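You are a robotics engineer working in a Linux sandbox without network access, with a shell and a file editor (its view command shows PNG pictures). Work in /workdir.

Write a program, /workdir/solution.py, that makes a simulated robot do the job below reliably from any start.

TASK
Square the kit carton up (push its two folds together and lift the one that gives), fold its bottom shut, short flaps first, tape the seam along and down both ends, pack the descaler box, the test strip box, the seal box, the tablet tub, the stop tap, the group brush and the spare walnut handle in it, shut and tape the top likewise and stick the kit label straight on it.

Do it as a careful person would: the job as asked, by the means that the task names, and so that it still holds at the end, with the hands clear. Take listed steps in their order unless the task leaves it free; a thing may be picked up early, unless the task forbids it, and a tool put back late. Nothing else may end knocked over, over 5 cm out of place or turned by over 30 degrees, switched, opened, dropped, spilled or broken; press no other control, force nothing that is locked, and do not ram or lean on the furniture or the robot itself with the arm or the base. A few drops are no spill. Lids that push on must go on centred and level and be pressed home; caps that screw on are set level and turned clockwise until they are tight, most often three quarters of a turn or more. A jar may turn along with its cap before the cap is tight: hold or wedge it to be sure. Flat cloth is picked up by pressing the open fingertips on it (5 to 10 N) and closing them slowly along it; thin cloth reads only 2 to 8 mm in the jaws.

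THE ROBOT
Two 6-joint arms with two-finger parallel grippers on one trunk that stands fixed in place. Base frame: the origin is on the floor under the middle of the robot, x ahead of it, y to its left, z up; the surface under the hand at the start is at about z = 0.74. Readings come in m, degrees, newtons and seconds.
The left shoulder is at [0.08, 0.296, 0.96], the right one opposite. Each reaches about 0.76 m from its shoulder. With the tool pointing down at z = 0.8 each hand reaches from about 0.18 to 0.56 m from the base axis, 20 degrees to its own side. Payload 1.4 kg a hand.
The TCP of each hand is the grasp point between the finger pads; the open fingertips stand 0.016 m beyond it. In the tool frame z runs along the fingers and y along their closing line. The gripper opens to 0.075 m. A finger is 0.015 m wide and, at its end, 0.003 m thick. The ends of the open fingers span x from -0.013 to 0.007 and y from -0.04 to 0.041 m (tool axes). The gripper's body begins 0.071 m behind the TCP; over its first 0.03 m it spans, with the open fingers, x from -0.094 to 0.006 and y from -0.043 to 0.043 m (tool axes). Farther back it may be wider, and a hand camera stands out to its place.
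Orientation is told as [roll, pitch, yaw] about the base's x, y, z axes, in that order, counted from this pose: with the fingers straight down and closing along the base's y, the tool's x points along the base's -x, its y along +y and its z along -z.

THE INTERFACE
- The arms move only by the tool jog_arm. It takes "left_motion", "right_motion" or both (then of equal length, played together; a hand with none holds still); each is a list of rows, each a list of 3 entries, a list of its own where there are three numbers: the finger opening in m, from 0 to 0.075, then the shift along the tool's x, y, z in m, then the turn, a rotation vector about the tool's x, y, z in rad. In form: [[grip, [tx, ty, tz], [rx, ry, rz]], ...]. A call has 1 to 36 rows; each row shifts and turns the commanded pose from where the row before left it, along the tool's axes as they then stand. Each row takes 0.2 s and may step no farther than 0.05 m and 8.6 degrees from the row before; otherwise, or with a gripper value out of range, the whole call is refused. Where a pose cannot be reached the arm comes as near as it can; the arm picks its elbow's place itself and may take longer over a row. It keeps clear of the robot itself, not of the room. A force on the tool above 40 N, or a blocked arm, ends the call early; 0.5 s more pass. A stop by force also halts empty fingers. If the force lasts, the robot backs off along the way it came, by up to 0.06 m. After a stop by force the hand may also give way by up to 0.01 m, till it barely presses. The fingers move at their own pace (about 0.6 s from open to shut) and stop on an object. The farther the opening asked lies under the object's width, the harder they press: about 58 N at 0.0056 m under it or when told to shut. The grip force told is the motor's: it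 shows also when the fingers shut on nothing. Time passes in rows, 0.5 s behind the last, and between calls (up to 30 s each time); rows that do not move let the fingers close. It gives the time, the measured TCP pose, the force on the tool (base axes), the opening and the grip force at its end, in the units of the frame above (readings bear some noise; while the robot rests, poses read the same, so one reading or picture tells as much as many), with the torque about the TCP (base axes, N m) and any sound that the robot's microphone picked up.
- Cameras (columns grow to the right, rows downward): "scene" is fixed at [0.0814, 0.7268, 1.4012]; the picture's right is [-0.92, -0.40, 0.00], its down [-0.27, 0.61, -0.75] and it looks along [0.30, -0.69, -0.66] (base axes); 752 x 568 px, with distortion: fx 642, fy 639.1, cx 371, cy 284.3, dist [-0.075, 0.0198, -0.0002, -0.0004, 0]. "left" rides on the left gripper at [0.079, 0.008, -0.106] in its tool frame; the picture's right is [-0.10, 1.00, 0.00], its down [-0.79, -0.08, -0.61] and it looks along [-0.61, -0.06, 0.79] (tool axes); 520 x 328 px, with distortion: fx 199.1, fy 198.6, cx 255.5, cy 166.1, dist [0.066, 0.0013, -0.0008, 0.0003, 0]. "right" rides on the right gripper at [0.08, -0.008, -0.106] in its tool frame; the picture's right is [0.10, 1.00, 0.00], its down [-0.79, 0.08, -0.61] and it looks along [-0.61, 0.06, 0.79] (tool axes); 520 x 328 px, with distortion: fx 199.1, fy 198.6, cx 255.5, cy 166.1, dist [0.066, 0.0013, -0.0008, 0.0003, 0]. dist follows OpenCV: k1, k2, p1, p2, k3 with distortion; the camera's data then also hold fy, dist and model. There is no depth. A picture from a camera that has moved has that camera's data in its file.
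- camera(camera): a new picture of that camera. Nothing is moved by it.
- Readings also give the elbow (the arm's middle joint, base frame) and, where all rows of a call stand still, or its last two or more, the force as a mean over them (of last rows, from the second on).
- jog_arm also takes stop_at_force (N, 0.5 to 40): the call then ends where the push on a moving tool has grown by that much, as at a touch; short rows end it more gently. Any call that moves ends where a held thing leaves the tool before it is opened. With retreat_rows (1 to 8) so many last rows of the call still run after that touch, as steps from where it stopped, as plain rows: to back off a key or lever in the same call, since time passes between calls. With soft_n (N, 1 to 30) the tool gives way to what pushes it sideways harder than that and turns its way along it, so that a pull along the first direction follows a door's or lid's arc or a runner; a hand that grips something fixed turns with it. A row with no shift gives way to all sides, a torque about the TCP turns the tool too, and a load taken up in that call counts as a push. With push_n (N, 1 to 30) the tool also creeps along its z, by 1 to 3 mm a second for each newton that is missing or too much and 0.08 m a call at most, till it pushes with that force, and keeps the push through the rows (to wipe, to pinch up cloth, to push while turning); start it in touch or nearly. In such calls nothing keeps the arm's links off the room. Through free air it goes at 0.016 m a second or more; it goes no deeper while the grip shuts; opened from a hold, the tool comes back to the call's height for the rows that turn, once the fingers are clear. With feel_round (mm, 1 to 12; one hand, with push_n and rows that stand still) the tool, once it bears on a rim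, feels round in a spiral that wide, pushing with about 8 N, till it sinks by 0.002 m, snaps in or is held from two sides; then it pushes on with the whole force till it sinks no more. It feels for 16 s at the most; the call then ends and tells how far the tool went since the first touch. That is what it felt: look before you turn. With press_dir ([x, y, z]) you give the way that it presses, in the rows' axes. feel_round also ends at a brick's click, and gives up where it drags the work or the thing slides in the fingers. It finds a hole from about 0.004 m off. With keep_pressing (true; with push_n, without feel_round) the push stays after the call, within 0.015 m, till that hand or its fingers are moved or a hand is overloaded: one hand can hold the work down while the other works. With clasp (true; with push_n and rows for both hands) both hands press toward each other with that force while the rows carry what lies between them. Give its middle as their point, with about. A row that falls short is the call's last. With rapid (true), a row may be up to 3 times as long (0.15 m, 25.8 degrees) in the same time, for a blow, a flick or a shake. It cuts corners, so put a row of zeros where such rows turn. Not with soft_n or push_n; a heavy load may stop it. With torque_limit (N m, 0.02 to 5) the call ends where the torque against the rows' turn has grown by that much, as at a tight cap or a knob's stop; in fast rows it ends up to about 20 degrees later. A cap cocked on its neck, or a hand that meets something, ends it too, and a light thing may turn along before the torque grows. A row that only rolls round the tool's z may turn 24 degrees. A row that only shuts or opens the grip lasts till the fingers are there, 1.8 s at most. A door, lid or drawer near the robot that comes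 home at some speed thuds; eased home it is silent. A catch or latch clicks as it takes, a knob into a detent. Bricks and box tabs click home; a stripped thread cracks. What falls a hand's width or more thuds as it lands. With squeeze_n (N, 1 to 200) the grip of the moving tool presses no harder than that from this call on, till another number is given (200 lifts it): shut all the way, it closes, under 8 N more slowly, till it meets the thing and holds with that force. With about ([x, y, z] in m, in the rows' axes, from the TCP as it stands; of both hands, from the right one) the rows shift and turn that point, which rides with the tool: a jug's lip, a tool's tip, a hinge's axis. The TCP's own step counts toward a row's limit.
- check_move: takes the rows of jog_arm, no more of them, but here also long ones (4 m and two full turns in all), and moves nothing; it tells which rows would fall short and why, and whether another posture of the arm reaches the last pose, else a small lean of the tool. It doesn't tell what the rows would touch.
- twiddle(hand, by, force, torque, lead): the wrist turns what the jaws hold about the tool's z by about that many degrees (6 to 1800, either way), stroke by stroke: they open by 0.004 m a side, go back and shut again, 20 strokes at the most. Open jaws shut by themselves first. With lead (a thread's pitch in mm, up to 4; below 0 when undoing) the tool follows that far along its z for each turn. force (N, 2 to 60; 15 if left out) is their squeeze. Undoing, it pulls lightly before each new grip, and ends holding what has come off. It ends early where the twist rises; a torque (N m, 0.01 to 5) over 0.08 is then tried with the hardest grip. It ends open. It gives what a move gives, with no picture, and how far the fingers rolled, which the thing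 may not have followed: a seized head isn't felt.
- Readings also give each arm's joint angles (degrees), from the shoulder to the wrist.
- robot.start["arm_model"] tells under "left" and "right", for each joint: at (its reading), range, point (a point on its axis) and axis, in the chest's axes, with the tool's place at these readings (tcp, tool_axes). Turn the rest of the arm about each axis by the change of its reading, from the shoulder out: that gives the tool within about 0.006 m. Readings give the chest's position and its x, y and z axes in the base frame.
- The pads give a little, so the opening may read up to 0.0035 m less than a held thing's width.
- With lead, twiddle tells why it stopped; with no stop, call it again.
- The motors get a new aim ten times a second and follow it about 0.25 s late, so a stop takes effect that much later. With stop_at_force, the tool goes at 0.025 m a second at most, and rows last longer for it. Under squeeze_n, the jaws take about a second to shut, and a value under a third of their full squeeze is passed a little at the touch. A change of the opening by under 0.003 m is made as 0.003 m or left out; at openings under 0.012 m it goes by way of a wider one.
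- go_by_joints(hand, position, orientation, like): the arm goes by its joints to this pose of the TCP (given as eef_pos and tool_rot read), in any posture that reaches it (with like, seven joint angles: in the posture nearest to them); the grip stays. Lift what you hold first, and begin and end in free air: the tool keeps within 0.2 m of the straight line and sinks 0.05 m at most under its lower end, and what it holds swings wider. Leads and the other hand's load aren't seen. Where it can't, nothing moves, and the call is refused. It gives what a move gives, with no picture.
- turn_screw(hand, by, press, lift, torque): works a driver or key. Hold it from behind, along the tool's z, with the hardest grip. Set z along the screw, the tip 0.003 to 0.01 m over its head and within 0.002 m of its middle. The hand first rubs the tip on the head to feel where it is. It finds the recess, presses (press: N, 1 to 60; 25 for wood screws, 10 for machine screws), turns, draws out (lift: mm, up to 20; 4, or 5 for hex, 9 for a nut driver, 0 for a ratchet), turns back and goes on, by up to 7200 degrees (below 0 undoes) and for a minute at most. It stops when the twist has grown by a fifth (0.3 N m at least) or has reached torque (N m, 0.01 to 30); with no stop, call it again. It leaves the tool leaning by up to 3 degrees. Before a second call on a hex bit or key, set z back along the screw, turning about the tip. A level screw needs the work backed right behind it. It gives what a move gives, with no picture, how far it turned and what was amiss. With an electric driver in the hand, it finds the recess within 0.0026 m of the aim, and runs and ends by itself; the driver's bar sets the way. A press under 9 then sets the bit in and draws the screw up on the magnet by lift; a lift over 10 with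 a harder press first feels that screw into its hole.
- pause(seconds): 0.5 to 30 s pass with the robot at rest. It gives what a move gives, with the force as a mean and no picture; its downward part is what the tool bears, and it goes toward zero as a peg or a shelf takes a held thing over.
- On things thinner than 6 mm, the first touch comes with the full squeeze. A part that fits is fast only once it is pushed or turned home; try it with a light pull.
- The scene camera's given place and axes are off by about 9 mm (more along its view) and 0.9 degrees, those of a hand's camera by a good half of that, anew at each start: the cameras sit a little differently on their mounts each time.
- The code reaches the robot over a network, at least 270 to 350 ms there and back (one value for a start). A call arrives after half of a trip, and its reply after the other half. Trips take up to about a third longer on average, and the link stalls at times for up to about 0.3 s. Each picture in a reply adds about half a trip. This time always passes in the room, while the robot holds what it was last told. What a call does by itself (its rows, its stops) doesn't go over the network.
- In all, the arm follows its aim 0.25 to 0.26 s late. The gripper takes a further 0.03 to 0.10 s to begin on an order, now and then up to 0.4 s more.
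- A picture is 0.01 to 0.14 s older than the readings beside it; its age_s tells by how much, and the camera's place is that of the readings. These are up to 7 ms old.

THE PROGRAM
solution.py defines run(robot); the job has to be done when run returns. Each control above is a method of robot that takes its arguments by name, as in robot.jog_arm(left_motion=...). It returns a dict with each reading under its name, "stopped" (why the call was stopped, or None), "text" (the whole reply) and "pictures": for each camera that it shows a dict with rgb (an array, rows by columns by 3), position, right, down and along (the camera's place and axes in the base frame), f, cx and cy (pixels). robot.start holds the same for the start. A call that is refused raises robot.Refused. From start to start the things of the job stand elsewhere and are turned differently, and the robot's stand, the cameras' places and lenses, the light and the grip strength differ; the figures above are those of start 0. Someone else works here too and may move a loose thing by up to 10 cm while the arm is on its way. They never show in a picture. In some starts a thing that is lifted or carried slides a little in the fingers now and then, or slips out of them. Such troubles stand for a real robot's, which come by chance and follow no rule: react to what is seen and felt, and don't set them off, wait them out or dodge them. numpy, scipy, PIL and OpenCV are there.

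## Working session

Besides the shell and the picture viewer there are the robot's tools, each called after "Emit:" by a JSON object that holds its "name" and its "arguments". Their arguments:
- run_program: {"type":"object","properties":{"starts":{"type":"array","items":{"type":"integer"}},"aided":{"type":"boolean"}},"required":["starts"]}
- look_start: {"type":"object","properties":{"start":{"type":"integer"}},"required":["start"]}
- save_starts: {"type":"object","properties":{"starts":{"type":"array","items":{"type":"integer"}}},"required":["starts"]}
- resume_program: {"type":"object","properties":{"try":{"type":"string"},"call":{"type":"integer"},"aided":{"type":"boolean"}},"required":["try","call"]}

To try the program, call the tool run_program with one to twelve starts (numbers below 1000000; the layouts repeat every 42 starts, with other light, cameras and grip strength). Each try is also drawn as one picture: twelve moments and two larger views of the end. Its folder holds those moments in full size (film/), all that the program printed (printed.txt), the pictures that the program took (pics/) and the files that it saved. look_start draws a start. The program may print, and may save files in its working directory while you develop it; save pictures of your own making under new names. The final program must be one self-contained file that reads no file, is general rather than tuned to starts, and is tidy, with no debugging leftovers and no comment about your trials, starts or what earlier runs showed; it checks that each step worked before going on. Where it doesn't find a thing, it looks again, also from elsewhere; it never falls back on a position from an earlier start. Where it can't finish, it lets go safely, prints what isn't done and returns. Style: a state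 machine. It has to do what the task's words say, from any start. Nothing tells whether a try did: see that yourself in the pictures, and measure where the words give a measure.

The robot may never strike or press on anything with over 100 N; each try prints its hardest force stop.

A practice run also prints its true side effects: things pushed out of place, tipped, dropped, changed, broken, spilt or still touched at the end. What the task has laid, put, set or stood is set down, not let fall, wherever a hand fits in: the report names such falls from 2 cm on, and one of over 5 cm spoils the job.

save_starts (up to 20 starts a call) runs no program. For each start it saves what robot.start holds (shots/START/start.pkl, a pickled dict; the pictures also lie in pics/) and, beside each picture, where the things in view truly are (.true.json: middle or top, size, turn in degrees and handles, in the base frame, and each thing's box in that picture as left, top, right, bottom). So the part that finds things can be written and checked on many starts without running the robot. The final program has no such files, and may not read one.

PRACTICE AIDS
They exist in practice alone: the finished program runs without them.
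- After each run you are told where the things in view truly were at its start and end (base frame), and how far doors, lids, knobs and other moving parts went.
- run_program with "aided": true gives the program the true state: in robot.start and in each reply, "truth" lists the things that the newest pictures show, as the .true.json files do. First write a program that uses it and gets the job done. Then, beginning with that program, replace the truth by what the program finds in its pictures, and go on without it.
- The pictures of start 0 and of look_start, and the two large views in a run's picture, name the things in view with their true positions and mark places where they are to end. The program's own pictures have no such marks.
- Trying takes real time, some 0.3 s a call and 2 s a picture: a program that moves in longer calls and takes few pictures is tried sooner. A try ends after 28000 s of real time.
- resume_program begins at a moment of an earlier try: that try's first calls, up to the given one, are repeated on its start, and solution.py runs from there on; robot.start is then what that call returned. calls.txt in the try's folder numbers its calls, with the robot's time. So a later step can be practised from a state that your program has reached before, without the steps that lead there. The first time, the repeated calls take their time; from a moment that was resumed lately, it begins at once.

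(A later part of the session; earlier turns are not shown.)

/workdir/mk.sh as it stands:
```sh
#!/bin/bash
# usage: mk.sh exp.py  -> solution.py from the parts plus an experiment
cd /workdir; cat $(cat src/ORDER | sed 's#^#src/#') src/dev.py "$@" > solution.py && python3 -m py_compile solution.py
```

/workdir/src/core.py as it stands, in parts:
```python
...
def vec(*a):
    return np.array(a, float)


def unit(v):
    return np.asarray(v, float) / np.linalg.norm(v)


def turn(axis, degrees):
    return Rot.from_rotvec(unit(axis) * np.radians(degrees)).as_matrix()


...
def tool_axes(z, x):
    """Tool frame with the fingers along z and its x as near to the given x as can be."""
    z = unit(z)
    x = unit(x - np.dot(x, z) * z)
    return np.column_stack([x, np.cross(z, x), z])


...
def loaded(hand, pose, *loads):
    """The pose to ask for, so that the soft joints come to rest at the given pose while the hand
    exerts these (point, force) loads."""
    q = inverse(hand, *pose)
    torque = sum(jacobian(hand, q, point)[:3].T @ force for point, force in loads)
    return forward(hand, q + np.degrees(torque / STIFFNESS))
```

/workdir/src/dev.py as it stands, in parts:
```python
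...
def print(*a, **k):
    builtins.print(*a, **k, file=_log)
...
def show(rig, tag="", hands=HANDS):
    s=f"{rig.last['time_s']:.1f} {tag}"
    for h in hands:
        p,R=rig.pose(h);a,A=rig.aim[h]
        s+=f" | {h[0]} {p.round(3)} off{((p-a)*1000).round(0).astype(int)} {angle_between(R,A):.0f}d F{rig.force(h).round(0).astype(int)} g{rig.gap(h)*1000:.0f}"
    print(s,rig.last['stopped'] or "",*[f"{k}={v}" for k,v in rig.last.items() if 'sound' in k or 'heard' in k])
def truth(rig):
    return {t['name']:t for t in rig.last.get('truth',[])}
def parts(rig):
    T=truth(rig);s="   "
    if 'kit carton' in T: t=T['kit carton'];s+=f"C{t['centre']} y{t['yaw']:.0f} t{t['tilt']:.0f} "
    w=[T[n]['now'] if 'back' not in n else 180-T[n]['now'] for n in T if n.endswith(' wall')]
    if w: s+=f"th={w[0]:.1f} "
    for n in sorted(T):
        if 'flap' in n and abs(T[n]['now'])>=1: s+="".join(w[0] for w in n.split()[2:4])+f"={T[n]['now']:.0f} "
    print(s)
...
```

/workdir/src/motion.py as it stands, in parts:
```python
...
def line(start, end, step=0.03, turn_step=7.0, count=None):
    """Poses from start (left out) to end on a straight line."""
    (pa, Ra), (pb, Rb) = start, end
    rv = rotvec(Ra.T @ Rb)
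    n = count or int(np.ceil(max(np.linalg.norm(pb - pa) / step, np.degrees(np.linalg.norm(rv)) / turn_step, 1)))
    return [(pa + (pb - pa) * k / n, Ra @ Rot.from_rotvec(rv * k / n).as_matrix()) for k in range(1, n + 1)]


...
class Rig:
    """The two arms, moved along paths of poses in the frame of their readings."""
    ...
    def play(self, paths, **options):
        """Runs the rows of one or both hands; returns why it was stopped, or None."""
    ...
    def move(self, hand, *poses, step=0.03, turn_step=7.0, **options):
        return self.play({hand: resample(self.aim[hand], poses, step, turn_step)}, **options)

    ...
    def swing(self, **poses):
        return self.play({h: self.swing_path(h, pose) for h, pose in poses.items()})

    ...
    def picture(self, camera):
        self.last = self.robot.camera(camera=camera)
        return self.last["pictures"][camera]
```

View /workdir/tmp/a.png

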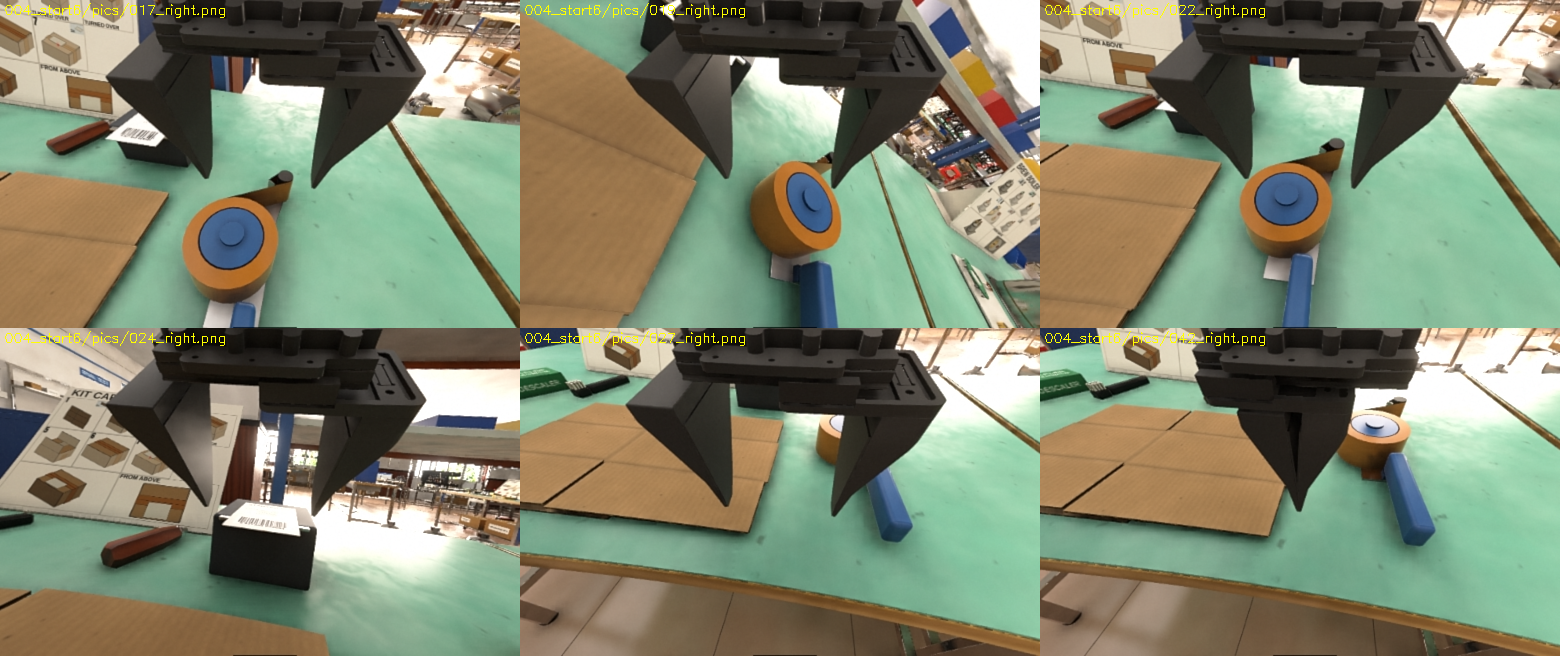

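```bash
cd /workdir && cat >> src/dev.py <<'EOF'
import os
def start_no():
    return int(os.path.basename(os.getcwd()).split('start')[-1])
def theta(rig):
    T=truth(rig);w=[T[n]['now'] if 'back' not in n else 180-T[n]['now'] for n in T if n.endswith(' wall')]
    return w[0] if w else None
EOF
cat > exp/e7.py <<'EOF'
def run(robot):
    rig=Rig(robot)
    var=start_no()//42
    tl,tr=[(42,6),(25,6),(55,6),(42,16)][var]
    c=vec(*truth(rig)['kit carton']['centre']);c[2]=0.74
    u=-Y
    lf=c-0.12*u; rf=c+0.29*u
    def tool(tip,tilt,side,off=0):
        z=-np.cos(np.radians(tilt))*Z+side*np.sin(np.radians(tilt))*u
        R=tool_axes(z,-X);return tip-0.016*z-off*R[:,1],R
    rig.grip={'left':0.0,'right':0.0}
    L0=lf-0.016*u;R0=rf+0.016*u
    rig.swing(left=tool(L0+0.07*Z,tl,1),right=tool(R0+0.07*Z,tr,-1))
    rig.play({'left':line(rig.aim['left'],loaded('left',tool(L0,tl,1),(L0,-3*Z)),count=8),'right':line(rig.aim['right'],tool(R0,tr,-1),count=8)});show(rig);parts(rig)
    L1=lf-0.003*u;R1=rf+0.004*u
    for P,lift in[(3,0),(6,0),(6,0.02),(8,0.02),(10,0.02),(13,0.02),(16,0.02),(20,0.02),(24,0.02)]:
        A=loaded('left',tool(L1,tl,1),(L1,P*u-4*Z));B=loaded('right',tool(R1+lift*Z,tr,-1),(R1,-P*u))
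        rig.play({'left':line(rig.aim['left'],A,count=6),'right':line(rig.aim['right'],B,count=6)});show(rig,f'{P} {lift}');parts(rig)
        if theta(rig)>10: break
    rig.picture('scene')
EOF
./mk.sh exp/e7.py
cat > l.sh <<'EOF'
#!/bin/bash
# l.sh [n] : logs of the newest n runs (or $R)
for R in ${R:-$(ls -d /workdir/runs/* | sort -V | tail -${1:-1})}; do echo "== $(basename $R)"; cut -c1-${W:-220} $R/log.txt | tail -${T:-400}; grep -v '^$' $R/printed.txt | tail -12; done
EOF
```

```text
(no output)
```

Emit:
{"name": "run_program", "arguments": {"starts": [6,48,90,132], "aided": true}}

```text
start 6: the program ran to its end; ended at 25 s after 12 calls; force stops 0; side effects: wk carton is still touched; wk carton right is still touched; picture: runs/011_start6/film.png
truly, at the start (base frame, m): kit carton middle [0.465, 0.025, 0.742], turned -90.0 degrees; descaler box middle [0.628, 0.293, 0.757], turned -19.0 degrees; kit carton inside top [0.42, 0.025, 0.828], turned -90.0 degrees; test strip box middle [0.329, 0.345, 0.751], turned -60.0 degrees; seal box middle [0.475, 0.264, 0.753], turned 76.0 degrees; tablet tub middle [0.507, 0.365, 0.759], turned 149.0 degrees; stop tap middle [0.431, 0.173, 0.758], turned -6.0 degrees; group brush middle [0.683, 0.19, 0.755], turned 168.0 degrees; spare walnut handle middle [0.71, -0.046, 0.754], turned -17.0 degrees; kit label middle [0.695, -0.2, 0.815], turned -90.0 degrees; blue tape gun middle [0.493, -0.396, 0.769], turned 2.0 degrees; kit carton right bottom flap middle [0.375, -0.18, 0.745], turned to -0.0 degrees (shut 90.0, open 0.0); kit carton back bottom flap middle [0.371, -0.145, 0.752], turned to 0.0 degrees (shut 90.0, open 0.0); kit carton right wall middle [0.465, -0.18, 0.745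], turned to 2.0 degrees (shut 90.0, open 0.0); kit carton back wall middle [0.465, -0.145, 0.752], turned to 178.0 degrees (shut 90.0, open 0.0)
truly, at the end (base frame, m): kit carton middle [0.464, 0.032, 0.742], turned -90.0 degrees; descaler box middle [0.628, 0.293, 0.757], turned -19.0 degrees; kit carton inside top [0.419, 0.032, 0.828], turned -90.0 degrees; test strip box middle [0.329, 0.345, 0.751], turned -60.0 degrees; seal box middle [0.475, 0.264, 0.753], turned 76.0 degrees; tablet tub middle [0.507, 0.365, 0.759], turned 149.0 degrees; stop tap middle [0.429, 0.173, 0.758], turned -5.0 degrees; group brush middle [0.683, 0.19, 0.755], turned 168.0 degrees; spare walnut handle middle [0.71, -0.046, 0.754], turned -17.0 degrees; kit label middle [0.695, -0.2, 0.815], turned -90.0 degrees; kit carton right wall middle [0.464, -0.172, 0.754], turned to 8.4 degrees (shut 90.0, open 0.0); kit carton left wall middle [0.464, 0.068, 0.758], turned to 8.4 degrees (shut 90.0, open 0.0); kit carton back wall middle [0.464, -0.136, 0.77], turned to 171.6 degrees (shut 90.0, open 0.0); kit carton left top flap middle [0.554, 0.068, 0.758], turned to 0.0 degrees (shut 90.0, open 0.0); kit carton right bottom flap middle [0.374, -0.172, 0.754], turned to -0.0 degrees (shut 90.0, open 0.0); kit carton left bottom flap middle [0.374, 0.069, 0.758], turned to 0.0 degrees (shut 90.0, open 0.0)
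truly, parts that move: kit carton right bottom flap turns from 90 (shut) to 0 (open) degrees: -0 at the start, -0 to -0 on the way, -0 at the end; kit carton back bottom flap turns from 90 (shut) to 0 (open) degrees: 0 at the start, 0 to 0 on the way, 0 at the end; kit carton right wall turns from 90 (shut) to 0 (open) degrees: 2 at the start, 2 to 8.4 on the way, 8.4 at the end; kit carton back wall turns from 90 (shut) to 0 (open) degrees: 178 at the start, 171.6 to 178 on the way, 171.6 at the end; kit carton left wall turns from 90 (shut) to 0 (open) degrees: 2 at the start, 2 to 8.4 on the way, 8.4 at the end; kit carton left bottom flap turns from 90 (shut) to 0 (open) degrees: 0 at the start, 0 to 0 on the way, 0 at the end; kit carton left top flap turns from 90 (shut) to 0 (open) degrees: 0 at the start, 0 to 0 on the way, 0 at the end

start 48: the program ran to its end; ended at 25 s after 12 calls; force stops 0; side effects: wk carton is still touched; wk carton right is still touched; picture: runs/011_start48/film.png
truly, at the start (base frame, m): kit carton middle [0.465, 0.025, 0.742], turned -90.0 degrees; descaler box middle [0.628, 0.293, 0.757], turned -19.0 degrees; kit carton inside top [0.42, 0.025, 0.828], turned -90.0 degrees; test strip box middle [0.329, 0.345, 0.751], turned -60.0 degrees; seal box middle [0.475, 0.264, 0.753], turned 76.0 degrees; tablet tub middle [0.507, 0.365, 0.759], turned 149.0 degrees; stop tap middle [0.431, 0.173, 0.758], turned -6.0 degrees; group brush middle [0.683, 0.19, 0.755], turned 168.0 degrees; spare walnut handle middle [0.71, -0.046, 0.754], turned -17.0 degrees; kit label middle [0.695, -0.2, 0.815], turned -90.0 degrees; kit carton back bottom flap middle [0.371, -0.145, 0.752], turned to 0.0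 degrees (shut 90.0, open 0.0); kit carton front bottom flap middle [0.371, 0.025, 0.742], turned to 0.0 degrees (shut 90.0, open 0.0); kit carton left bottom flap middle [0.375, 0.06, 0.749], turned to 0.0 degrees (shut 90.0, open 0.0); kit carton back wall middle [0.465, -0.145, 0.752], turned to 178.0 degrees (shut 90.0, open 0.0); kit carton left wall middle [0.465, 0.06, 0.749], turned to 2.0 degrees (shut 90.0, open 0.0); kit carton back top flap middle [0.559, -0.145, 0.752], turned to 0.0 degrees (shut 90.0, open 0.0)
truly, at the end (base frame, m): kit carton middle [0.464, 0.032, 0.748], turned -90.0 degrees; descaler box middle [0.628, 0.293, 0.757], turned -19.0 degrees; kit carton inside top [0.419, 0.036, 0.834], turned -90.0 degrees; test strip box middle [0.329, 0.345, 0.751], turned -60.0 degrees; seal box middle [0.475, 0.264, 0.753], turned 76.0 degrees; tablet tub middle [0.507, 0.365, 0.759], turned 149.0 degrees; stop tap middle [0.43, 0.173, 0.758], turned -5.0 degrees; group brush middle [0.683, 0.19, 0.755], turned 168.0 degrees; spare walnut handle middle [0.71, -0.046, 0.754], turned -17.0 degrees; kit label middle [0.695, -0.2, 0.815], turned -90.0 degrees; kit carton right wall middle [0.464, -0.173, 0.759], turned to 2.0 degrees (shut 90.0, open 0.0); kit carton left wall middle [0.464, 0.068, 0.753], turned to 2.0 degrees (shut 90.0, open 0.0); kit carton back wall middle [0.464, -0.137, 0.765], turned to 178.0 degrees (shut 90.0, open 0.0); kit carton right bottom flap middle [0.374, -0.173, 0.759], turned to -0.0 degrees (shut 90.0, open 0.0); kit carton left top flap middle [0.554, 0.068, 0.754], turned to 0.0 degrees (shut 90.0, open 0.0); kit carton left bottom flap middle [0.374, 0.067, 0.752], turned to 0.0 degrees (shut 90.0, open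 0.0)
truly, parts that move: kit carton back bottom flap turns from 90 (shut) to 0 (open) degrees: 0 at the start, 0 to 0 on the way, 0 at the end; kit carton front bottom flap turns from 90 (shut) to 0 (open) degrees: 0 at the start, 0 to 0 on the way, 0 at the end; kit carton left bottom flap turns from 90 (shut) to 0 (open) degrees: 0 at the start, 0 to 0 on the way, 0 at the end; kit carton back wall turns from 90 (shut) to 0 (open) degrees: 178 at the start, 178 to 178 on the way, 178 at the end; kit carton left wall turns from 90 (shut) to 0 (open) degrees: 2 at the start, 2 to 2 on the way, 2 at the end; kit carton back top flap turns from 90 (shut) to 0 (open) degrees: 0 at the start, 0 to 0 on the way, 0 at the end; kit carton left top flap turns from 90 (shut) to 0 (open) degrees: 0 at the start, 0 to 0 on the way, 0 at the end; kit carton right wall turns from 90 (shut) to 0 (open) degrees: 2 at the start, 2 to 2 on the way, 2 at the end

start 90: the program ran to its end; ended at 25 s after 12 calls; force stops 0; side effects: wk tap is still touched; picture: runs/011_start90/film.png
truly, at the start (base frame, m): kit carton middle [0.465, 0.025, 0.742], turned -90.0 degrees; descaler box middle [0.628, 0.293, 0.757], turned -19.0 degrees; kit carton inside top [0.42, 0.025, 0.828], turned -90.0 degrees; test strip box middle [0.329, 0.345, 0.751], turned -60.0 degrees; seal box middle [0.475, 0.264, 0.753], turned 76.0 degrees; tablet tub middle [0.507, 0.365, 0.759], turned 149.0 degrees; stop tap middle [0.431, 0.173, 0.758], turned -6.0 degrees; group brush middle [0.682, 0.191, 0.755], turned 168.0 degrees; spare walnut handle middle [0.71, -0.046, 0.754], turned -17.0 degrees; kit label middle [0.695, -0.2, 0.815], turned -90.0 degrees; kit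 carton front bottom flap middle [0.371, 0.025, 0.742], turned to 0.0 degrees (shut 90.0, open 0.0); kit carton back bottom flap middle [0.371, -0.145, 0.752], turned to 0.0 degrees (shut 90.0, open 0.0); kit carton left bottom flap middle [0.375, 0.06, 0.749], turned to 0.0 degrees (shut 90.0, open 0.0); kit carton right bottom flap middle [0.375, -0.18, 0.745], turned to -0.0 degrees (shut 90.0, open 0.0); kit carton back wall middle [0.465, -0.145, 0.752], turned to 178.0 degrees (shut 90.0, open 0.0); kit carton left wall middle [0.465, 0.06, 0.749], turned to 2.0 degrees (shut 90.0, open 0.0)
truly, at the end (base frame, m): kit carton middle [0.459, 0.043, 0.742], turned -88.0 degrees; descaler box middle [0.628, 0.293, 0.757], turned -19.0 degrees; kit carton inside top [0.415, 0.042, 0.828], turned -88.0 degrees; test strip box middle [0.329, 0.345, 0.751], turned -60.0 degrees; seal box middle [0.469, 0.218, 0.753], turned 72.0 degrees; tablet tub middle [0.507, 0.365, 0.759], turned 149.0 degrees; stop tap middle [0.422, 0.179, 0.758], turned -8.0 degrees; group brush middle [0.682, 0.191, 0.755], turned 168.0 degrees; spare walnut handle middle [0.71, -0.046, 0.754], turned -17.0 degrees; kit label middle [0.695, -0.2, 0.815], turned -90.0 degrees; kit carton left wall middle [0.458, 0.078, 0.749], turned to 2.0 degrees (shut 90.0, open 0.0); kit carton back wall middle [0.464, -0.127, 0.752], turned to 178.0 degrees (shut 90.0, open 0.0); kit carton right wall middle [0.465, -0.162, 0.745], turned to 2.0 degrees (shut 90.0, open 0.0); kit carton left bottom flap middle [0.369, 0.076, 0.749], turned to 0.0 degrees (shut 90.0, open 0.0); kit carton back bottom flap middle [0.37, -0.129, 0.752], turned to 0.1 degrees (shut 90.0, open 0.0); kit carton right bottom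 flap middle [0.375, -0.164, 0.745], turned to -0.0 degrees (shut 90.0, open 0.0)
truly, parts that move: kit carton front bottom flap turns from 90 (shut) to 0 (open) degrees: 0 at the start, 0 to 0 on the way, 0 at the end; kit carton back bottom flap turns from 90 (shut) to 0 (open) degrees: 0 at the start, 0 to 0.1 on the way, 0.1 at the end; kit carton left bottom flap turns from 90 (shut) to 0 (open) degrees: 0 at the start, 0 to 0 on the way, 0 at the end; kit carton right bottom flap turns from 90 (shut) to 0 (open) degrees: -0 at the start, -0 to -0 on the way, -0 at the end; kit carton back wall turns from 90 (shut) to 0 (open) degrees: 178 at the start, 178 to 178 on the way, 178 at the end; kit carton left wall turns from 90 (shut) to 0 (open) degrees: 2 at the start, 2 to 2 on the way, 2 at the end; kit carton right wall turns from 90 (shut) to 0 (open) degrees: 2 at the start, 2 to 2 on the way, 2 at the end; kit carton right top flap turns from 90 (shut) to 0 (open) degrees: -0 at the start, -0 to -0 on the way, -0 at the end

start 132: the program ran to its end; ended at 25 s after 12 calls; force stops 0; side effects: wk carton is still touched; wk carton right is still touched; picture: runs/011_start132/film.png
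truly, at the start (base frame, m): kit carton middle [0.465, 0.025, 0.742], turned -90.0 degrees; descaler box middle [0.628, 0.293, 0.757], turned -19.0 degrees; kit carton inside top [0.42, 0.025, 0.828], turned -90.0 degrees; test strip box middle [0.329, 0.345, 0.751], turned -60.0 degrees; seal box middle [0.475, 0.264, 0.753], turned 76.0 degrees; tablet tub middle [0.507, 0.365, 0.759], turned 149.0 degrees; stop tap middle [0.431, 0.173, 0.758], turned -6.0 degrees; group brush middle [0.683, 0.19, 0.755], turned 168.0 degrees; spare walnut handle middle [0.71, -0.046, 0.754], turned -17.0 degrees; kit label middle [0.695, -0.2, 0.815], turned -90.0 degrees; kit carton front bottom flap middle [0.371, 0.025, 0.742], turned to 0.0 degrees (shut 90.0, open 0.0); kit carton left bottom flap middle [0.375, 0.06, 0.749], turned to 0.0 degrees (shut 90.0, open 0.0); kit carton back bottom flap middle [0.371, -0.145, 0.752], turned to 0.0 degrees (shut 90.0, open 0.0); kit carton left wall middle [0.465, 0.06, 0.749], turned to 2.0 degrees (shut 90.0, open 0.0); kit carton back wall middle [0.465, -0.145, 0.752], turned to 178.0 degrees (shut 90.0, open 0.0); kit carton left top flap middle [0.555, 0.06, 0.749], turned to 0.0 degrees (shut 90.0, open 0.0)
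truly, at the end (base frame, m): kit carton middle [0.465, 0.031, 0.742], turned -90.0 degrees; descaler box middle [0.628, 0.293, 0.757], turned -19.0 degrees; kit carton inside top [0.421, 0.031, 0.828], turned -90.0 degrees; test strip box middle [0.329, 0.345, 0.751], turned -60.0 degrees; seal box middle [0.475, 0.264, 0.753], turned 76.0 degrees; tablet tub middle [0.507, 0.365, 0.759], turned 149.0 degrees; stop tap middle [0.432, 0.171, 0.758], turned -5.0 degrees; group brush middle [0.683, 0.19, 0.755], turned 168.0 degrees; spare walnut handle middle [0.71, -0.046, 0.754], turned -17.0 degrees; kit label middle [0.695, -0.2, 0.815], turned -90.0 degrees; kit carton right wall middle [0.465, -0.173, 0.756], turned to 9.9 degrees (shut 90.0, open 0.0); kit carton left wall middle [0.466, 0.068, 0.76], turned to 9.9 degrees (shut 90.0, open 0.0); kit carton back wall middle [0.465, -0.136, 0.775], turned to 170.1 degrees (shut 90.0, open 0.0); kit carton left top flap middle [0.555, 0.067, 0.76], turned to 0.0 degrees (shut 90.0, open 0.0); kit carton right bottom flap middle [0.375, -0.172, 0.756], turned to -0.0 degrees (shut 90.0, open 0.0); kit carton left bottom flap middle [0.376, 0.068, 0.76], turned to 0.0 degrees (shut 90.0, open 0.0)
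truly, parts that move: kit carton front bottom flap turns from 90 (shut) to 0 (open) degrees: 0 at the start, 0 to 0 on the way, 0 at the end; kit carton left bottom flap turns from 90 (shut) to 0 (open) degrees: 0 at the start, 0 to 0 on the way, 0 at the end; kit carton back bottom flap turns from 90 (shut) to 0 (open) degrees: 0 at the start, 0 to 0 on the way, -0 at the end; kit carton left wall turns from 90 (shut) to 0 (open) degrees: 2 at the start, 2 to 9.9 on the way, 9.9 at the end; kit carton back wall turns from 90 (shut) to 0 (open) degrees: 178 at the start, 170.1 to 178 on the way, 170.1 at the end; kit carton left top flap turns from 90 (shut) to 0 (open) degrees: 0 at the start, 0 to 0 on the way, 0 at the end; kit carton right wall turns from 90 (shut) to 0 (open) degrees: 9.9 at the start, 9.9 to 9.9 on the way, 9.9 at the end; kit carton right bottom flap turns from 90 (shut) to 0 (open) degrees: -0 at the start, -0 to -0 on the way, -0 at the end
```

```bash
cd /workdir && ./l.sh 4
```

```text
== 011_start6
5.4  | l [0.466 0.175 0.758] off[ 4 -2 17] 1d F[0 1 5] g0 | r [ 0.466 -0.283  0.759] off[ 2 -1  3] 0d F[0 0 0] g0 
   C[0.465, 0.025, 0.742] y-90 t0 th=2.0 
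7.5 3 0 | l [0.466 0.17  0.758] off[ 7 16 16] 2d F[0 7 7] g0 | r [ 0.466 -0.259  0.758] off[ 1 -4  1] 1d F[ 2 -2  0] g0 
   C[0.464, 0.034, 0.742] y-90 t0 th=2.0 
9.6 6 0 | l [0.467 0.168 0.758] off[ 9 25 11] 3d F[-1 10  6] g0 | r [ 0.466 -0.255  0.758] off[  2 -15  -1] 3d F[ 1 -4  0] g0 
   C[0.464, 0.038, 0.742] y-90 t0 th=2.0 
11.6 6 0.02 | l [0.467 0.168 0.758] off[ 9 25 11] 3d F[-1 10  7] g0 | r [ 0.463 -0.255  0.772] off[ -1 -17  -8] 3d F[ 1 -4 -2] g0 
   C[0.463, 0.038, 0.745] y-90 t2 th=2.0 
13.7 8 0.02 | l [0.467 0.167 0.758] off[10 31  8] 5d F[-4 10  8] g0 | r [ 0.463 -0.254  0.774] off[ -1 -28  -8] 6d F[ 0 -5 -1] g0 
   C[0.463, 0.038, 0.746] y-90 t2 th=2.0 
15.7 10 0.02 | l [0.467 0.167 0.758] off[12 38  4] 6d F[ 0 13  8] g0 | r [ 0.463 -0.253  0.775] off[  0 -38  -9] 8d F[ 0 -7  0] g0 
   C[0.463, 0.038, 0.746] y-90 t2 th=2.0 
17.9 13 0.02 | l [0.466 0.166 0.758] off[14 48 -1] 8d F[-1 16  8] g0 | r [ 0.462 -0.253  0.775] off[  1 -53 -12] 11d F[ -4 -11   0] g0 
   C[0.463, 0.038, 0.746] y-90 t2 th=2.0 
20.0 16 0.02 | l [0.466 0.165 0.758] off[16 58 -6] 11d F[-6 18  8] g0 | r [ 0.463 -0.252  0.776] off[  3 -68 -15] 14d F[  1 -14   0] g0 
   C[0.463, 0.038, 0.746] y-90 t2 th=2.0 
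22.4 20 0.02 | l [0.47  0.16  0.759] off[ 24  66 -14] 13d F[-4 20  7] g0 | r [ 0.462 -0.254  0.779] off[  6 -91 -20] 19d F[ -2 -18   2] g0 
   C[0.464, 0.033, 0.742] y-90 t0 th=8.2 
24.5 24 0.02 | l [0.468 0.158 0.76 ] off[ 27  77 -21] 16d F[ 3 25  6] g0 | r [ 0.462 -0.254  0.78 ] off[   9 -111  -26] 23d F[  0 -23   2] g0 
   C[0.464, 0.032, 0.742] y-90 t0 th=8.4 
== 011_start48
5.5  | l [0.465 0.172 0.758] off[ 3  0 12] 1d F[0 1 5] g0 | r [ 0.465 -0.283  0.759] off[ 0 -1  3] 0d F[-1  0  1] g0 
   C[0.465, 0.025, 0.742] y-90 t0 th=2.0 
7.6 3 0 | l [0.466 0.159 0.758] off[ 6 12 11] 2d F[0 5 6] g0 | r [ 0.465 -0.262  0.758] off[ 0 -7  0] 1d F[ 2 -2  0] g0 
   C[0.464, 0.031, 0.742] y-90 t0 th=2.0 
9.6 6 0 | l [0.466 0.158 0.758] off[ 6 25  7] 4d F[4 7 6] g0 | r [ 0.465 -0.261  0.757] off[  1 -21  -2] 4d F[ 1 -4  1] g0 
   C[0.465, 0.032, 0.742] y-90 t0 th=2.0 
11.7 6 0.02 | l [0.466 0.158 0.758] off[ 6 26  7] 4d F[0 8 6] g0 | r [ 0.464 -0.26   0.773] off[  0 -23  -7] 5d F[ 2 -5 -2] g0 
   C[0.464, 0.032, 0.746] y-90 t2 th=2.0 
13.7 8 0.02 | l [0.466 0.158 0.758] off[ 6 34  4] 6d F[0 8 6] g0 | r [ 0.464 -0.259  0.774] off[  0 -33  -8] 7d F[-4 -7  0] g0 
   C[0.464, 0.032, 0.747] y-90 t2 th=2.0 
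15.7 10 0.02 | l [0.466 0.157 0.759] off[ 7 43  1] 8d F[ 5 12  6] g0 | r [ 0.464 -0.259  0.775] off[  1 -43  -9] 9d F[-4 -8  0] g0 
   C[0.464, 0.032, 0.747] y-90 t2 th=2.0 
18.0 13 0.02 | l [0.466 0.156 0.759] off[ 8 55 -5] 11d F[-1 13  5] g0 | r [ 0.464 -0.258  0.776] off[  2 -58 -12] 12d F[ -4 -10   0] g0 
   C[0.464, 0.032, 0.747] y-90 t2 th=2.0 
20.0 16 0.02 | l [0.465 0.156 0.759] off[  9  68 -11] 13d F[-4 16  6] g0 | r [ 0.463 -0.257  0.776] off[  4 -73 -15] 15d F[ -2 -14   1] g0 
   C[0.464, 0.032, 0.747] y-90 t2 th=2.0 
22.0 20 0.02 | l [0.465 0.155 0.759] off[ 12  83 -19] 17d F[ 0 19  6] g0 | r [ 0.463 -0.256  0.777] off[  7 -93 -22] 19d F[  0 -19   0] g0 
   C[0.464, 0.032, 0.747] y-90 t2 th=2.0 
24.0 24 0.02 | l [0.464 0.154 0.76 ] off[ 15  99 -29] 21d F[-5 23  6] g0 | r [ 0.462 -0.255  0.778] off[  10 -112  -29] 23d F[ -2 -23   1] g0 
   C[0.464, 0.032, 0.748] y-90 t2 th=2.0 
== 011_start90
5.1  | l [0.466 0.167 0.776] off[  4 -12  40] 7d F[-2 -1  8] g0 | r [ 0.466 -0.284  0.759] off[ 1 -1  3] 1d F[ 0 -1  1] g0 
   C[0.465, 0.025, 0.742] y-90 t0 th=2.0 
7.2 3 0 | l [0.471 0.162 0.763] off[12  4 27] 3d F[-1  3  9] g0 | r [ 0.466 -0.262  0.759] off[ 1 -7  1] 1d F[-1 -2  1] g0 
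   C[0.464, 0.031, 0.742] y-90 t0 th=2.0 
9.3 6 0 | l [0.469 0.153 0.764] off[12  4 24] 2d F[-1  2  8] g0 | r [ 0.465 -0.254  0.759] off[  1 -15   0] 3d F[-3 -2  0] g0 
   C[0.464, 0.038, 0.742] y-90 t0 th=2.0 
11.3 6 0.02 | l [0.469 0.153 0.764] off[12  4 24] 2d F[-1  3  8] g0 | r [ 0.462 -0.25   0.771] off[ -2 -12  -8] 3d F[ 2 -2 -2] g0 
   C[0.463, 0.043, 0.745] y-90 t2 th=2.0 
13.5 8 0.02 | l [0.468 0.148 0.766] off[13  6 22] 2d F[2 4 9] g0 | r [ 0.462 -0.23   0.778] off[-1 -3 -4] 1d F[0 0 0] g0 
   C[0.462, 0.053, 0.742] y-90 t0 th=2.0 
15.6 10 0.02 | l [0.467 0.142 0.767] off[13  5 20] 2d F[1 2 8] g0 | r [ 0.463 -0.218  0.782] off[ 0 -2 -2] 0d F[ 4  0 -1] g0 
   C[0.462, 0.053, 0.742] y-90 t0 th=2.0 
17.7 13 0.02 | l [0.464 0.13  0.77 ] off[13  2 19] 2d F[2 2 4] g0 | r [ 0.46  -0.202  0.785] off[-1 -2 -2] 1d F[-5  0  0] g0 
   C[0.462, 0.053, 0.742] y-90 t0 th=2.0 
19.7 16 0.02 | l [0.461 0.124 0.772] off[12  5 16] 2d F[1 2 5] g0 | r [ 0.459 -0.187  0.789] off[-1 -3 -3] 1d F[ 1 -1  0] g0 
   C[0.462, 0.052, 0.742] y-90 t0 th=2.0 
21.8 20 0.02 | l [0.453 0.107 0.776] off[ 9 -1 13] 2d F[0 0 5] g0 | r [ 0.456 -0.166  0.796] off[ 0 -3 -2] 1d F[0 0 0] g0 
   C[0.459, 0.043, 0.742] y-88 t0 th=2.0 
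23.9 24 0.02 | l [0.444 0.098 0.773] off[4 1 3] 1d F[2 2 0] g0 | r [ 0.451 -0.147  0.805] off[-1 -3 -2] 1d F[ 4  0 -1] g0 
   C[0.459, 0.043, 0.742] y-88 t0 th=2.0 
== 011_start132
5.5  | l [0.468 0.174 0.757] off[ 6 -2 16] 3d F[1 4 7] g0 | r [ 0.465 -0.287  0.757] off[ 0 -2  2] 0d F[-1  0  0] g0 
   C[0.465, 0.025, 0.742] y-90 t0 th=2.0 
7.5 3 0 | l [0.469 0.168 0.757] off[10 14 16] 2d F[1 8 6] g0 | r [ 0.464 -0.262  0.758] off[ 0 -4  0] 1d F[-1 -1  1] g0 
   C[0.465, 0.032, 0.742] y-90 t0 th=2.0 
9.6 6 0 | l [0.468 0.163 0.758] off[11 20 11] 3d F[0 9 7] g0 | r [ 0.463 -0.26   0.758] off[  1 -17  -3] 3d F[-2 -4  0] g0 
   C[0.466, 0.033, 0.742] y-90 t0 th=2.0 
11.7 6 0.02 | l [0.468 0.163 0.758] off[11 20 11] 3d F[0 8 7] g0 | r [ 0.461 -0.26   0.773] off[ -1 -18  -9] 4d F[ 1 -4 -2] g0 
   C[0.465, 0.033, 0.746] y-91 t2 th=2.0 
13.7 8 0.02 | l [0.468 0.163 0.758] off[12 27  8] 4d F[ 0 10  7] g0 | r [ 0.462 -0.259  0.776] off[  1 -28  -8] 6d F[-2 -6  0] g0 
   C[0.465, 0.033, 0.747] y-90 t3 th=2.0 
15.8 10 0.02 | l [0.468 0.162 0.758] off[13 34  4] 6d F[-2 11  7] g0 | r [ 0.463 -0.259  0.778] off[  3 -38 -10] 8d F[ 1 -7  0] g0 
   C[0.465, 0.033, 0.747] y-90 t3 th=2.0 
17.8 13 0.02 | l [0.468 0.162 0.758] off[15 44 -1] 8d F[ 0 14  6] g0 | r [ 0.462 -0.258  0.777] off[  4 -52 -15] 11d F[  0 -12   0] g0 
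   C[0.465, 0.033, 0.747] y-90 t3 th=2.0 
19.9 16 0.02 | l [0.468 0.161 0.758] off[17 54 -6] 10d F[ 0 18  7] g0 | r [ 0.461 -0.257  0.779] off[  6 -66 -19] 14d F[ -5 -13   1] g0 
   C[0.465, 0.033, 0.748] y-90 t3 th=2.0 
22.1 20 0.02 | l [0.47  0.159 0.759] off[ 24  65 -14] 13d F[ 4 21  6] g0 | r [ 0.461 -0.257  0.78 ] off[ 10 -84 -26] 18d F[  2 -21   2] g0 
   C[0.465, 0.032, 0.742] y-90 t0 th=9.0 
24.2 24 0.02 | l [0.469 0.157 0.759] off[ 27  76 -22] 16d F[-3 25  7] g0 | r [ 0.462 -0.256  0.783] off[  15 -102  -32] 23d F[  0 -23   2] g0 
   C[0.465, 0.031, 0.742] y-90 t0 th=9.9 
```

```bash
cd /workdir && cat > exp/e8.py <<'EOF'
def run(robot):
    rig=Rig(robot)
    u=-Y
    def tool(tip,tilt,side,gap):
        z=-np.cos(np.radians(tilt))*Z+side*np.sin(np.radians(tilt))*u
        R=tool_axes(z,-X);return tip-0.016*z+side*(gap/2+0.003)*R[:,1],R     # tip = outer corner of the inner finger
    first=True
    for tl,gl,tr,gr in [(28,.004,28,.016),(28,.004,28,.012),(28,.004,28,.02),(28,.008,28,.016),(28,.0,28,.016),(28,.012,28,.016),(28,.008,28,.024),(28,.008,28,.008)]:
        c=vec(*truth(rig)['kit carton']['centre']);c[2]=0.74;c[0]+=0.02
        lf=c-0.12*u+(gl+.006)*np.sin(np.radians(tl))*Z; rf=c+0.29*u+(gr+.006)*np.sin(np.radians(tr))*Z
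        rig.grip={'left':gl,'right':gr}
        TL=lambda p:tool(p,tl,1,gl);TR=lambda p:tool(p,tr,-1,gr)
        L0=lf-0.012*u;R0=rf+0.012*u
        if first: rig.swing(left=TL(L0+0.07*Z),right=TR(R0+0.07*Z))
        first=False
        def go(A,B,n=5): rig.play({'left':line(rig.aim['left'],A,count=n),'right':line(rig.aim['right'],B,count=n)})
        go(TL(L0+.02*Z),TR(R0+.02*Z))
        go(loaded('left',TL(L0),(L0,-3*Z)),loaded('right',TR(R0),(R0,-3*Z)));show(rig,'down')
        L1=lf-0.003*u;R1=rf+0.003*u
        go(loaded('left',TL(L1),(L1,7*u-3*Z)),loaded('right',TR(R1),(R1,-7*u-3*Z)),8);show(rig,'in')
        for P in range(6,25,2):
            go(loaded('left',TL(L1),(L1,P*u-3*Z)),loaded('right',TR(R1+0.022*Z),(R1,-P*u)),3)
            if theta(rig)>4: break
        show(rig,f'** {tl} {gl} {tr} {gr} -> P={P}');parts(rig)
        go(loaded('left',TL(L1),(L1,4*u-3*Z)),loaded('right',TR(R1),(R1,-4*u)),8)
        go(TL(L0),TR(R0));parts(rig)
EOF
./mk.sh exp/e8.py
```

```text
(no output)
```

Emit:
{"name": "run_program", "arguments": {"starts": [6], "aided": true}}

```text
start 6: the program ran to its end; ended at 177 s after 101 calls; force stops 0; side effects: wk carton left is still touched; picture: runs/012_start6/film.png
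truly, at the start (base frame, m): kit carton middle [0.465, 0.025, 0.742], turned -90.0 degrees; descaler box middle [0.628, 0.293, 0.757], turned -19.0 degrees; kit carton inside top [0.42, 0.025, 0.828], turned -90.0 degrees; test strip box middle [0.329, 0.345, 0.751], turned -60.0 degrees; seal box middle [0.475, 0.264, 0.753], turned 76.0 degrees; tablet tub middle [0.507, 0.365, 0.759], turned 149.0 degrees; stop tap middle [0.431, 0.173, 0.758], turned -6.0 degrees; group brush middle [0.683, 0.19, 0.755], turned 168.0 degrees; spare walnut handle middle [0.71, -0.046, 0.754], turned -17.0 degrees; kit label middle [0.695, -0.2, 0.815], turned -90.0 degrees; blue tape gun middle [0.493, -0.396, 0.769], turned 2.0 degrees; kit carton right bottom flap middle [0.375, -0.18, 0.745], turned to -0.0 degrees (shut 90.0, open 0.0); kit carton back bottom flap middle [0.371, -0.145, 0.752], turned to 0.0 degrees (shut 90.0, open 0.0); kit carton right wall middle [0.465, -0.18, 0.745], turned to 2.0 degrees (shut 90.0, open 0.0); kit carton back wall middle [0.465, -0.145, 0.752], turned to 178.0 degrees (shut 90.0, open 0.0)
truly, at the end (base frame, m): kit carton middle [0.457, -0.096, 0.742], turned -95.0 degrees; descaler box middle [0.628, 0.293, 0.757], turned -19.0 degrees; kit carton inside top [0.413, -0.093, 0.828], turned -95.0 degrees; test strip box middle [0.329, 0.345, 0.751], turned -60.0 degrees; seal box middle [0.475, 0.264, 0.753], turned 76.0 degrees; tablet tub middle [0.507, 0.365, 0.759], turned 149.0 degrees; stop tap middle [0.431, 0.173, 0.758], turned -6.0 degrees; group brush middle [0.683, 0.19, 0.755], turned 168.0 degrees; spare walnut handle middle [0.71, -0.046, 0.754], turned -17.0 degrees; kit label middle [0.695, -0.2, 0.815],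 turned -90.0 degrees; kit carton left wall middle [0.46, -0.061, 0.749], turned to 2.0 degrees (shut 90.0, open 0.0); kit carton right wall middle [0.441, -0.301, 0.745], turned to 2.0 degrees (shut 90.0, open 0.0); blue tape gun middle [0.482, -0.52, 0.769], turned -22.0 degrees; kit carton right top flap middle [0.53, -0.308, 0.745], turned to 0.0 degrees (shut 90.0, open 0.0); kit carton left top flap middle [0.55, -0.068, 0.749], turned to 0.0 degrees (shut 90.0, open 0.0); kit carton left bottom flap middle [0.37, -0.054, 0.749], turned to -0.1 degrees (shut 90.0, open 0.0)
truly, parts that move: kit carton right bottom flap turns from 90 (shut) to 0 (open) degrees: -0 at the start, -0 to 0.4 on the way, 0.4 at the end; kit carton back bottom flap turns from 90 (shut) to 0 (open) degrees: 0 at the start, 0 to 0 on the way, -0 at the end; kit carton right wall turns from 90 (shut) to 0 (open) degrees: 2 at the start, 2 to 6.2 on the way, 2 at the end; kit carton back wall turns from 90 (shut) to 0 (open) degrees: 178 at the start, 173.8 to 178 on the way, 178 at the end; kit carton left wall turns from 90 (shut) to 0 (open) degrees: 2 at the start, 2 to 6.2 on the way, 2 at the end; kit carton left top flap turns from 90 (shut) to 0 (open) degrees: 0 at the start, 0 to 0 on the way, 0 at the end; kit carton left bottom flap turns from 90 (shut) to 0 (open) degrees: 0 at the start, -0.1 to 0 on the way, -0.1 at the end; kit carton back top flap turns from 90 (shut) to 0 (open) degrees: 0 at the start, 0 to 0 on the way, 0 at the end
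```

```bash
cd /workdir && ./l.sh
```

```text
== 012_start6
6.9 down | l [0.484 0.171 0.759] off[ 2 -3 13] 1d F[2 0 4] g4 | r [ 0.489 -0.295  0.766] off[ 5  3 17] 2d F[-1  2  6] g15 
9.4 in | l [0.483 0.151 0.76 ] off[ 3 19  3] 3d F[-6  6  4] g4 | r [ 0.488 -0.281  0.763] off[  9 -26   5] 4d F[ 0 -6  2] g15 
24.3 ** 28 0.004 28 0.016 -> P=24 | l [0.464 0.061 0.788] off[-1  2 -3] 0d F[ 0  0 -1] g4 | r [ 0.465 -0.175  0.826] off[ 1 -2 -1] 1d F[-5  1  1] g16 
   C[0.465, -0.018, 0.742] y-92 t0 th=2.0 
   C[0.466, -0.03, 0.746] y-91 t2 th=2.0 
32.4 down | l [0.484 0.117 0.759] off[ 2 -2 14] 1d F[0 2 6] g4 | r [ 0.492 -0.34   0.775] off[ 7 12 27] 3d F[-2  3  5] g12 
34.9 in | l [0.483 0.094 0.76 ] off[ 2 17  2] 3d F[2 4 2] g4 | r [ 0.488 -0.324  0.764] off[  8 -17   8] 3d F[ 3 -4  3] g13 
46.6 ** 28 0.004 28 0.012 -> P=20 | l [0.481 0.091 0.761] off[ 10  72 -26] 14d F[ 3 16  2] g2 | r [ 0.484 -0.318  0.789] off[ 14 -79 -28] 17d F[  3 -18   1] g14 
   C[0.467, -0.035, 0.749] y-92 t3 th=4.3 
   C[0.466, -0.037, 0.746] y-93 t2 th=2.0 
54.6 down | l [0.484 0.111 0.758] off[ 2 -2 14] 1d F[1 1 5] g4 | r [ 0.492 -0.356  0.768] off[ 6  6 18] 2d F[-4  2  6] g20 
57.2 in | l [0.483 0.088 0.76 ] off[ 2 18  2] 3d F[-6  5  4] g4 | r [ 0.489 -0.346  0.766] off[ 10 -28   8] 5d F[ 0 -6  5] g20 
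72.1 ** 28 0.004 28 0.02 -> P=24 | l [ 0.466 -0.002  0.795] off[-1  3 -3] 1d F[ 1 -1  0] g4 | r [ 0.467 -0.233  0.828] off[ 0 -2  0] 0d F[-3  1  0] g20 
   C[0.467, -0.07, 0.742] y-94 t0 th=2.0 
   C[0.462, -0.092, 0.746] y-92 t2 th=2.0 
80.1 down | l [0.479 0.057 0.76 ] off[ 1 -3 15] 1d F[0 2 4] g8 | r [ 0.487 -0.4    0.78 ] off[ 5 15 31] 3d F[-2  4  8] g16 
82.5 in | l [0.477 0.034 0.76 ] off[ 0 18  1] 3d F[-4  5  4] g7 | r [ 0.482 -0.384  0.767] off[  6 -15  10] 3d F[ 3 -6  5] g16 
95.9 ** 28 0.008 28 0.016 -> P=22 | l [0.475 0.031 0.762] off[ 10  83 -36] 17d F[ 2 17  5] g6 | r [ 0.48  -0.377  0.789] off[ 13 -88 -33] 20d F[  0 -18   0] g17 
   C[0.459, -0.098, 0.746] y-92 t2 th=5.5 
   C[0.458, -0.1, 0.745] y-92 t2 th=2.0 
104.0 down | l [0.475 0.046 0.757] off[ 2 -2 14] 1d F[-2  3  5] g0 | r [ 0.482 -0.415  0.769] off[ 4  8 20] 2d F[2 0 4] g16 
106.5 in | l [0.475 0.023 0.758] off[ 1 18  0] 3d F[-4  6  1] g0 | r [ 0.48  -0.406  0.767] off[  7 -29  10] 5d F[ 1 -8  5] g16 
112.7 ** 28 0.0 28 0.016 -> P=12 | l [0.474 0.022 0.759] off[  3  41 -12] 8d F[2 9 2] g0 | r [ 0.479 -0.402  0.786] off[  9 -57 -15] 12d F[-1 -9  0] g15 
   C[0.456, -0.106, 0.743] y-92 t1 th=6.2 
   C[0.456, -0.106, 0.742] y-92 t0 th=2.0 
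120.7 down | l [0.472 0.045 0.76 ] off[ 1 -3 15] 1d F[-4  1  4] g12 | r [ 0.48  -0.424  0.769] off[ 4  5 20] 2d F[-1  2  4] g16 
123.2 in | l [0.472 0.014 0.762] off[ 0 10  1] 1d F[0 2 0] g12 | r [ 0.479 -0.409  0.767] off[  9 -26  10] 5d F[ 2 -7  5] g16 
135.2 ** 28 0.012 28 0.016 -> P=20 | l [0.471 0.016 0.764] off[  9  71 -31] 15d F[ 1 16  2] g13 | r [ 0.477 -0.397  0.79 ] off[ 14 -85 -29] 20d F[  1 -18   1] g15 
   C[0.455, -0.103, 0.746] y-93 t2 th=4.3 
   C[0.455, -0.097, 0.742] y-93 t0 th=2.0 
143.3 down | l [0.471 0.051 0.76 ] off[ 0 -5 15] 1d F[-4  1  2] g8 | r [ 0.476 -0.42   0.767] off[ 1  4 17] 1d F[-2  0  6] g24 
145.8 in | l [0.47  0.025 0.763] off[ 0 13  3] 2d F[-4  2  2] g8 | r [ 0.476 -0.405  0.769] off[  7 -27  10] 5d F[ 2 -7  5] g24 
153.0 ** 28 0.008 28 0.024 -> P=14 | l [0.472 0.019 0.764] off[  5  40 -13] 8d F[-3 10  2] g9 | r [ 0.47  -0.382  0.789] off[  6 -46 -17] 10d F[  1 -11   0] g24 
   C[0.457, -0.103, 0.743] y-94 t0 th=4.3 
   C[0.456, -0.103, 0.743] y-94 t0 th=2.0 
161.1 down | l [0.473 0.046 0.76 ] off[ 1 -3 15] 1d F[-2  2  5] g8 | r [ 0.478 -0.419  0.764] off[ 3  3 17] 1d F[-1  1  6] g7 
163.6 in | l [0.472 0.02  0.763] off[ 0 14  3] 2d F[-4  2  1] g8 | r [ 0.478 -0.405  0.765] off[  8 -29  10] 6d F[ 1 -6  6] g8 
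172.5 ** 28 0.008 28 0.008 -> P=16 | l [0.47  0.017 0.764] off[  4  54 -19] 11d F[-1 14  4] g9 | r [ 0.477 -0.396  0.785] off[ 12 -72 -22] 16d F[  1 -13   0] g6 
   C[0.456, -0.104, 0.744] y-94 t1 th=5.3 
   C[0.457, -0.096, 0.742] y-95 t0 th=2.0 
```

```bash
cd /workdir && cat > exp/e9.py <<'EOF'
def run(robot):
    rig=Rig(robot)
    u=-Y;w=X
    def tool(tip,tilt,pitch=0):
        z=turn(u,pitch)@(-np.cos(np.radians(tilt))*Z+np.sin(np.radians(tilt))*u)
        R=tool_axes(z,-w);return tip-0.016*z,R
    c=vec(*truth(rig)['kit carton']['centre']);c[2]=0.74;c[0]+=0.02
    lf=c-0.12*u;rf=c+0.29*u;hinge=c+0.12*u+0.004*Z
    rig.grip={'left':0.0,'right':0.0}
    L0=lf-0.016*u;R0=rf+0.016*u
    def go(A,B,n=5): rig.play({'left':line(rig.aim['left'],A,count=n),'right':line(rig.aim['right'],B,count=n)})
    tl=35
    rig.swing(left=tool(L0+0.07*Z,tl),right=tool(R0+0.07*Z,-8))
    go(loaded('left',tool(L0,tl),(L0,-3*Z)),tool(R0,-8),8)
    L1=lf-0.003*u;R1=rf+0.005*u
    arc=lambda th:hinge+0.17*(np.cos(np.radians(th))*u+np.sin(np.radians(th))*Z)
    go(loaded('left',tool(L1,tl),(L1,7*u-3*Z)),loaded('right',tool(R1,-8),(R1,-7*u)),8);show(rig)
    for P in range(8,27,2):
        go(loaded('left',tool(L1,tl),(L1,P*u-4*Z)),loaded('right',tool(R1+0.03*Z,-8),(R1,-P*u)),3)
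        if theta(rig)>4: break
    show(rig,f'P={P}');parts(rig)
    def pair(th,P,down=0):
        d=unit(arc(th)-lf);tr=np.interp(th,[20,75],[-8,25])
        tip=arc(th)+0.004*u+turn(w,-tr)@(-0.010*Z+0.002*u)
        return loaded('left',tool(L1,np.interp(th,[50,80],[tl,45])),(L1,P*d-4*Z)),loaded('right',tool(tip,tr,np.interp(th,[20,90],[0,12])),(tip,-P*d-down*Z))
    th0=12
    for th1 in (30,50,75):
        S=[pair(th,np.interp(th,[12,30,50,75],[P,7,4,2]),np.interp(th,[55,75],[0,3])) for th in np.arange(th0,th1+.1,2.5)]
        rig.play({'left':[s[0] for s in S],'right':[s[1] for s in S]});show(rig,str(th1));parts(rig);th0=th1
    rig.picture('scene')
    rig.move('left',tool(L1-0.02*u+0.02*Z,40),tool(L1-0.10*u+0.12*Z,30),tool(L1-0.22*u+0.18*Z,10));show(rig);parts(rig)
    th0=75
    for th1 in (90,110,130):
        rig.move('right',*[pair(th,1,4)[1] for th in np.arange(th0,th1+.1,2.5)]);show(rig,str(th1),['right']);parts(rig);th0=th1
    for th1 in (130,145,160):
        A=[pair(th,0,2)[1] for th in np.arange(110,th1+.1,2.5)]
        rig.move('right',*A);show(rig,f'over {th1}',['right']);parts(rig)
        for th in np.arange(th1-10,89,-10):
            rig.move('right',pair(th,0,-1)[1],step=0.008);print('   cmd',th,'th',theta(rig))
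        rig.last=robot.pause(seconds=3);parts(rig)
    p,R=rig.aim['right']
    rig.move('right',(p+0.12*u+0.02*Z,R),step=0.01);parts(rig)
    rig.last=robot.pause(seconds=10);parts(rig)
    rig.picture('scene')
EOF
./mk.sh exp/e9.py
```

```text
(no output)
```

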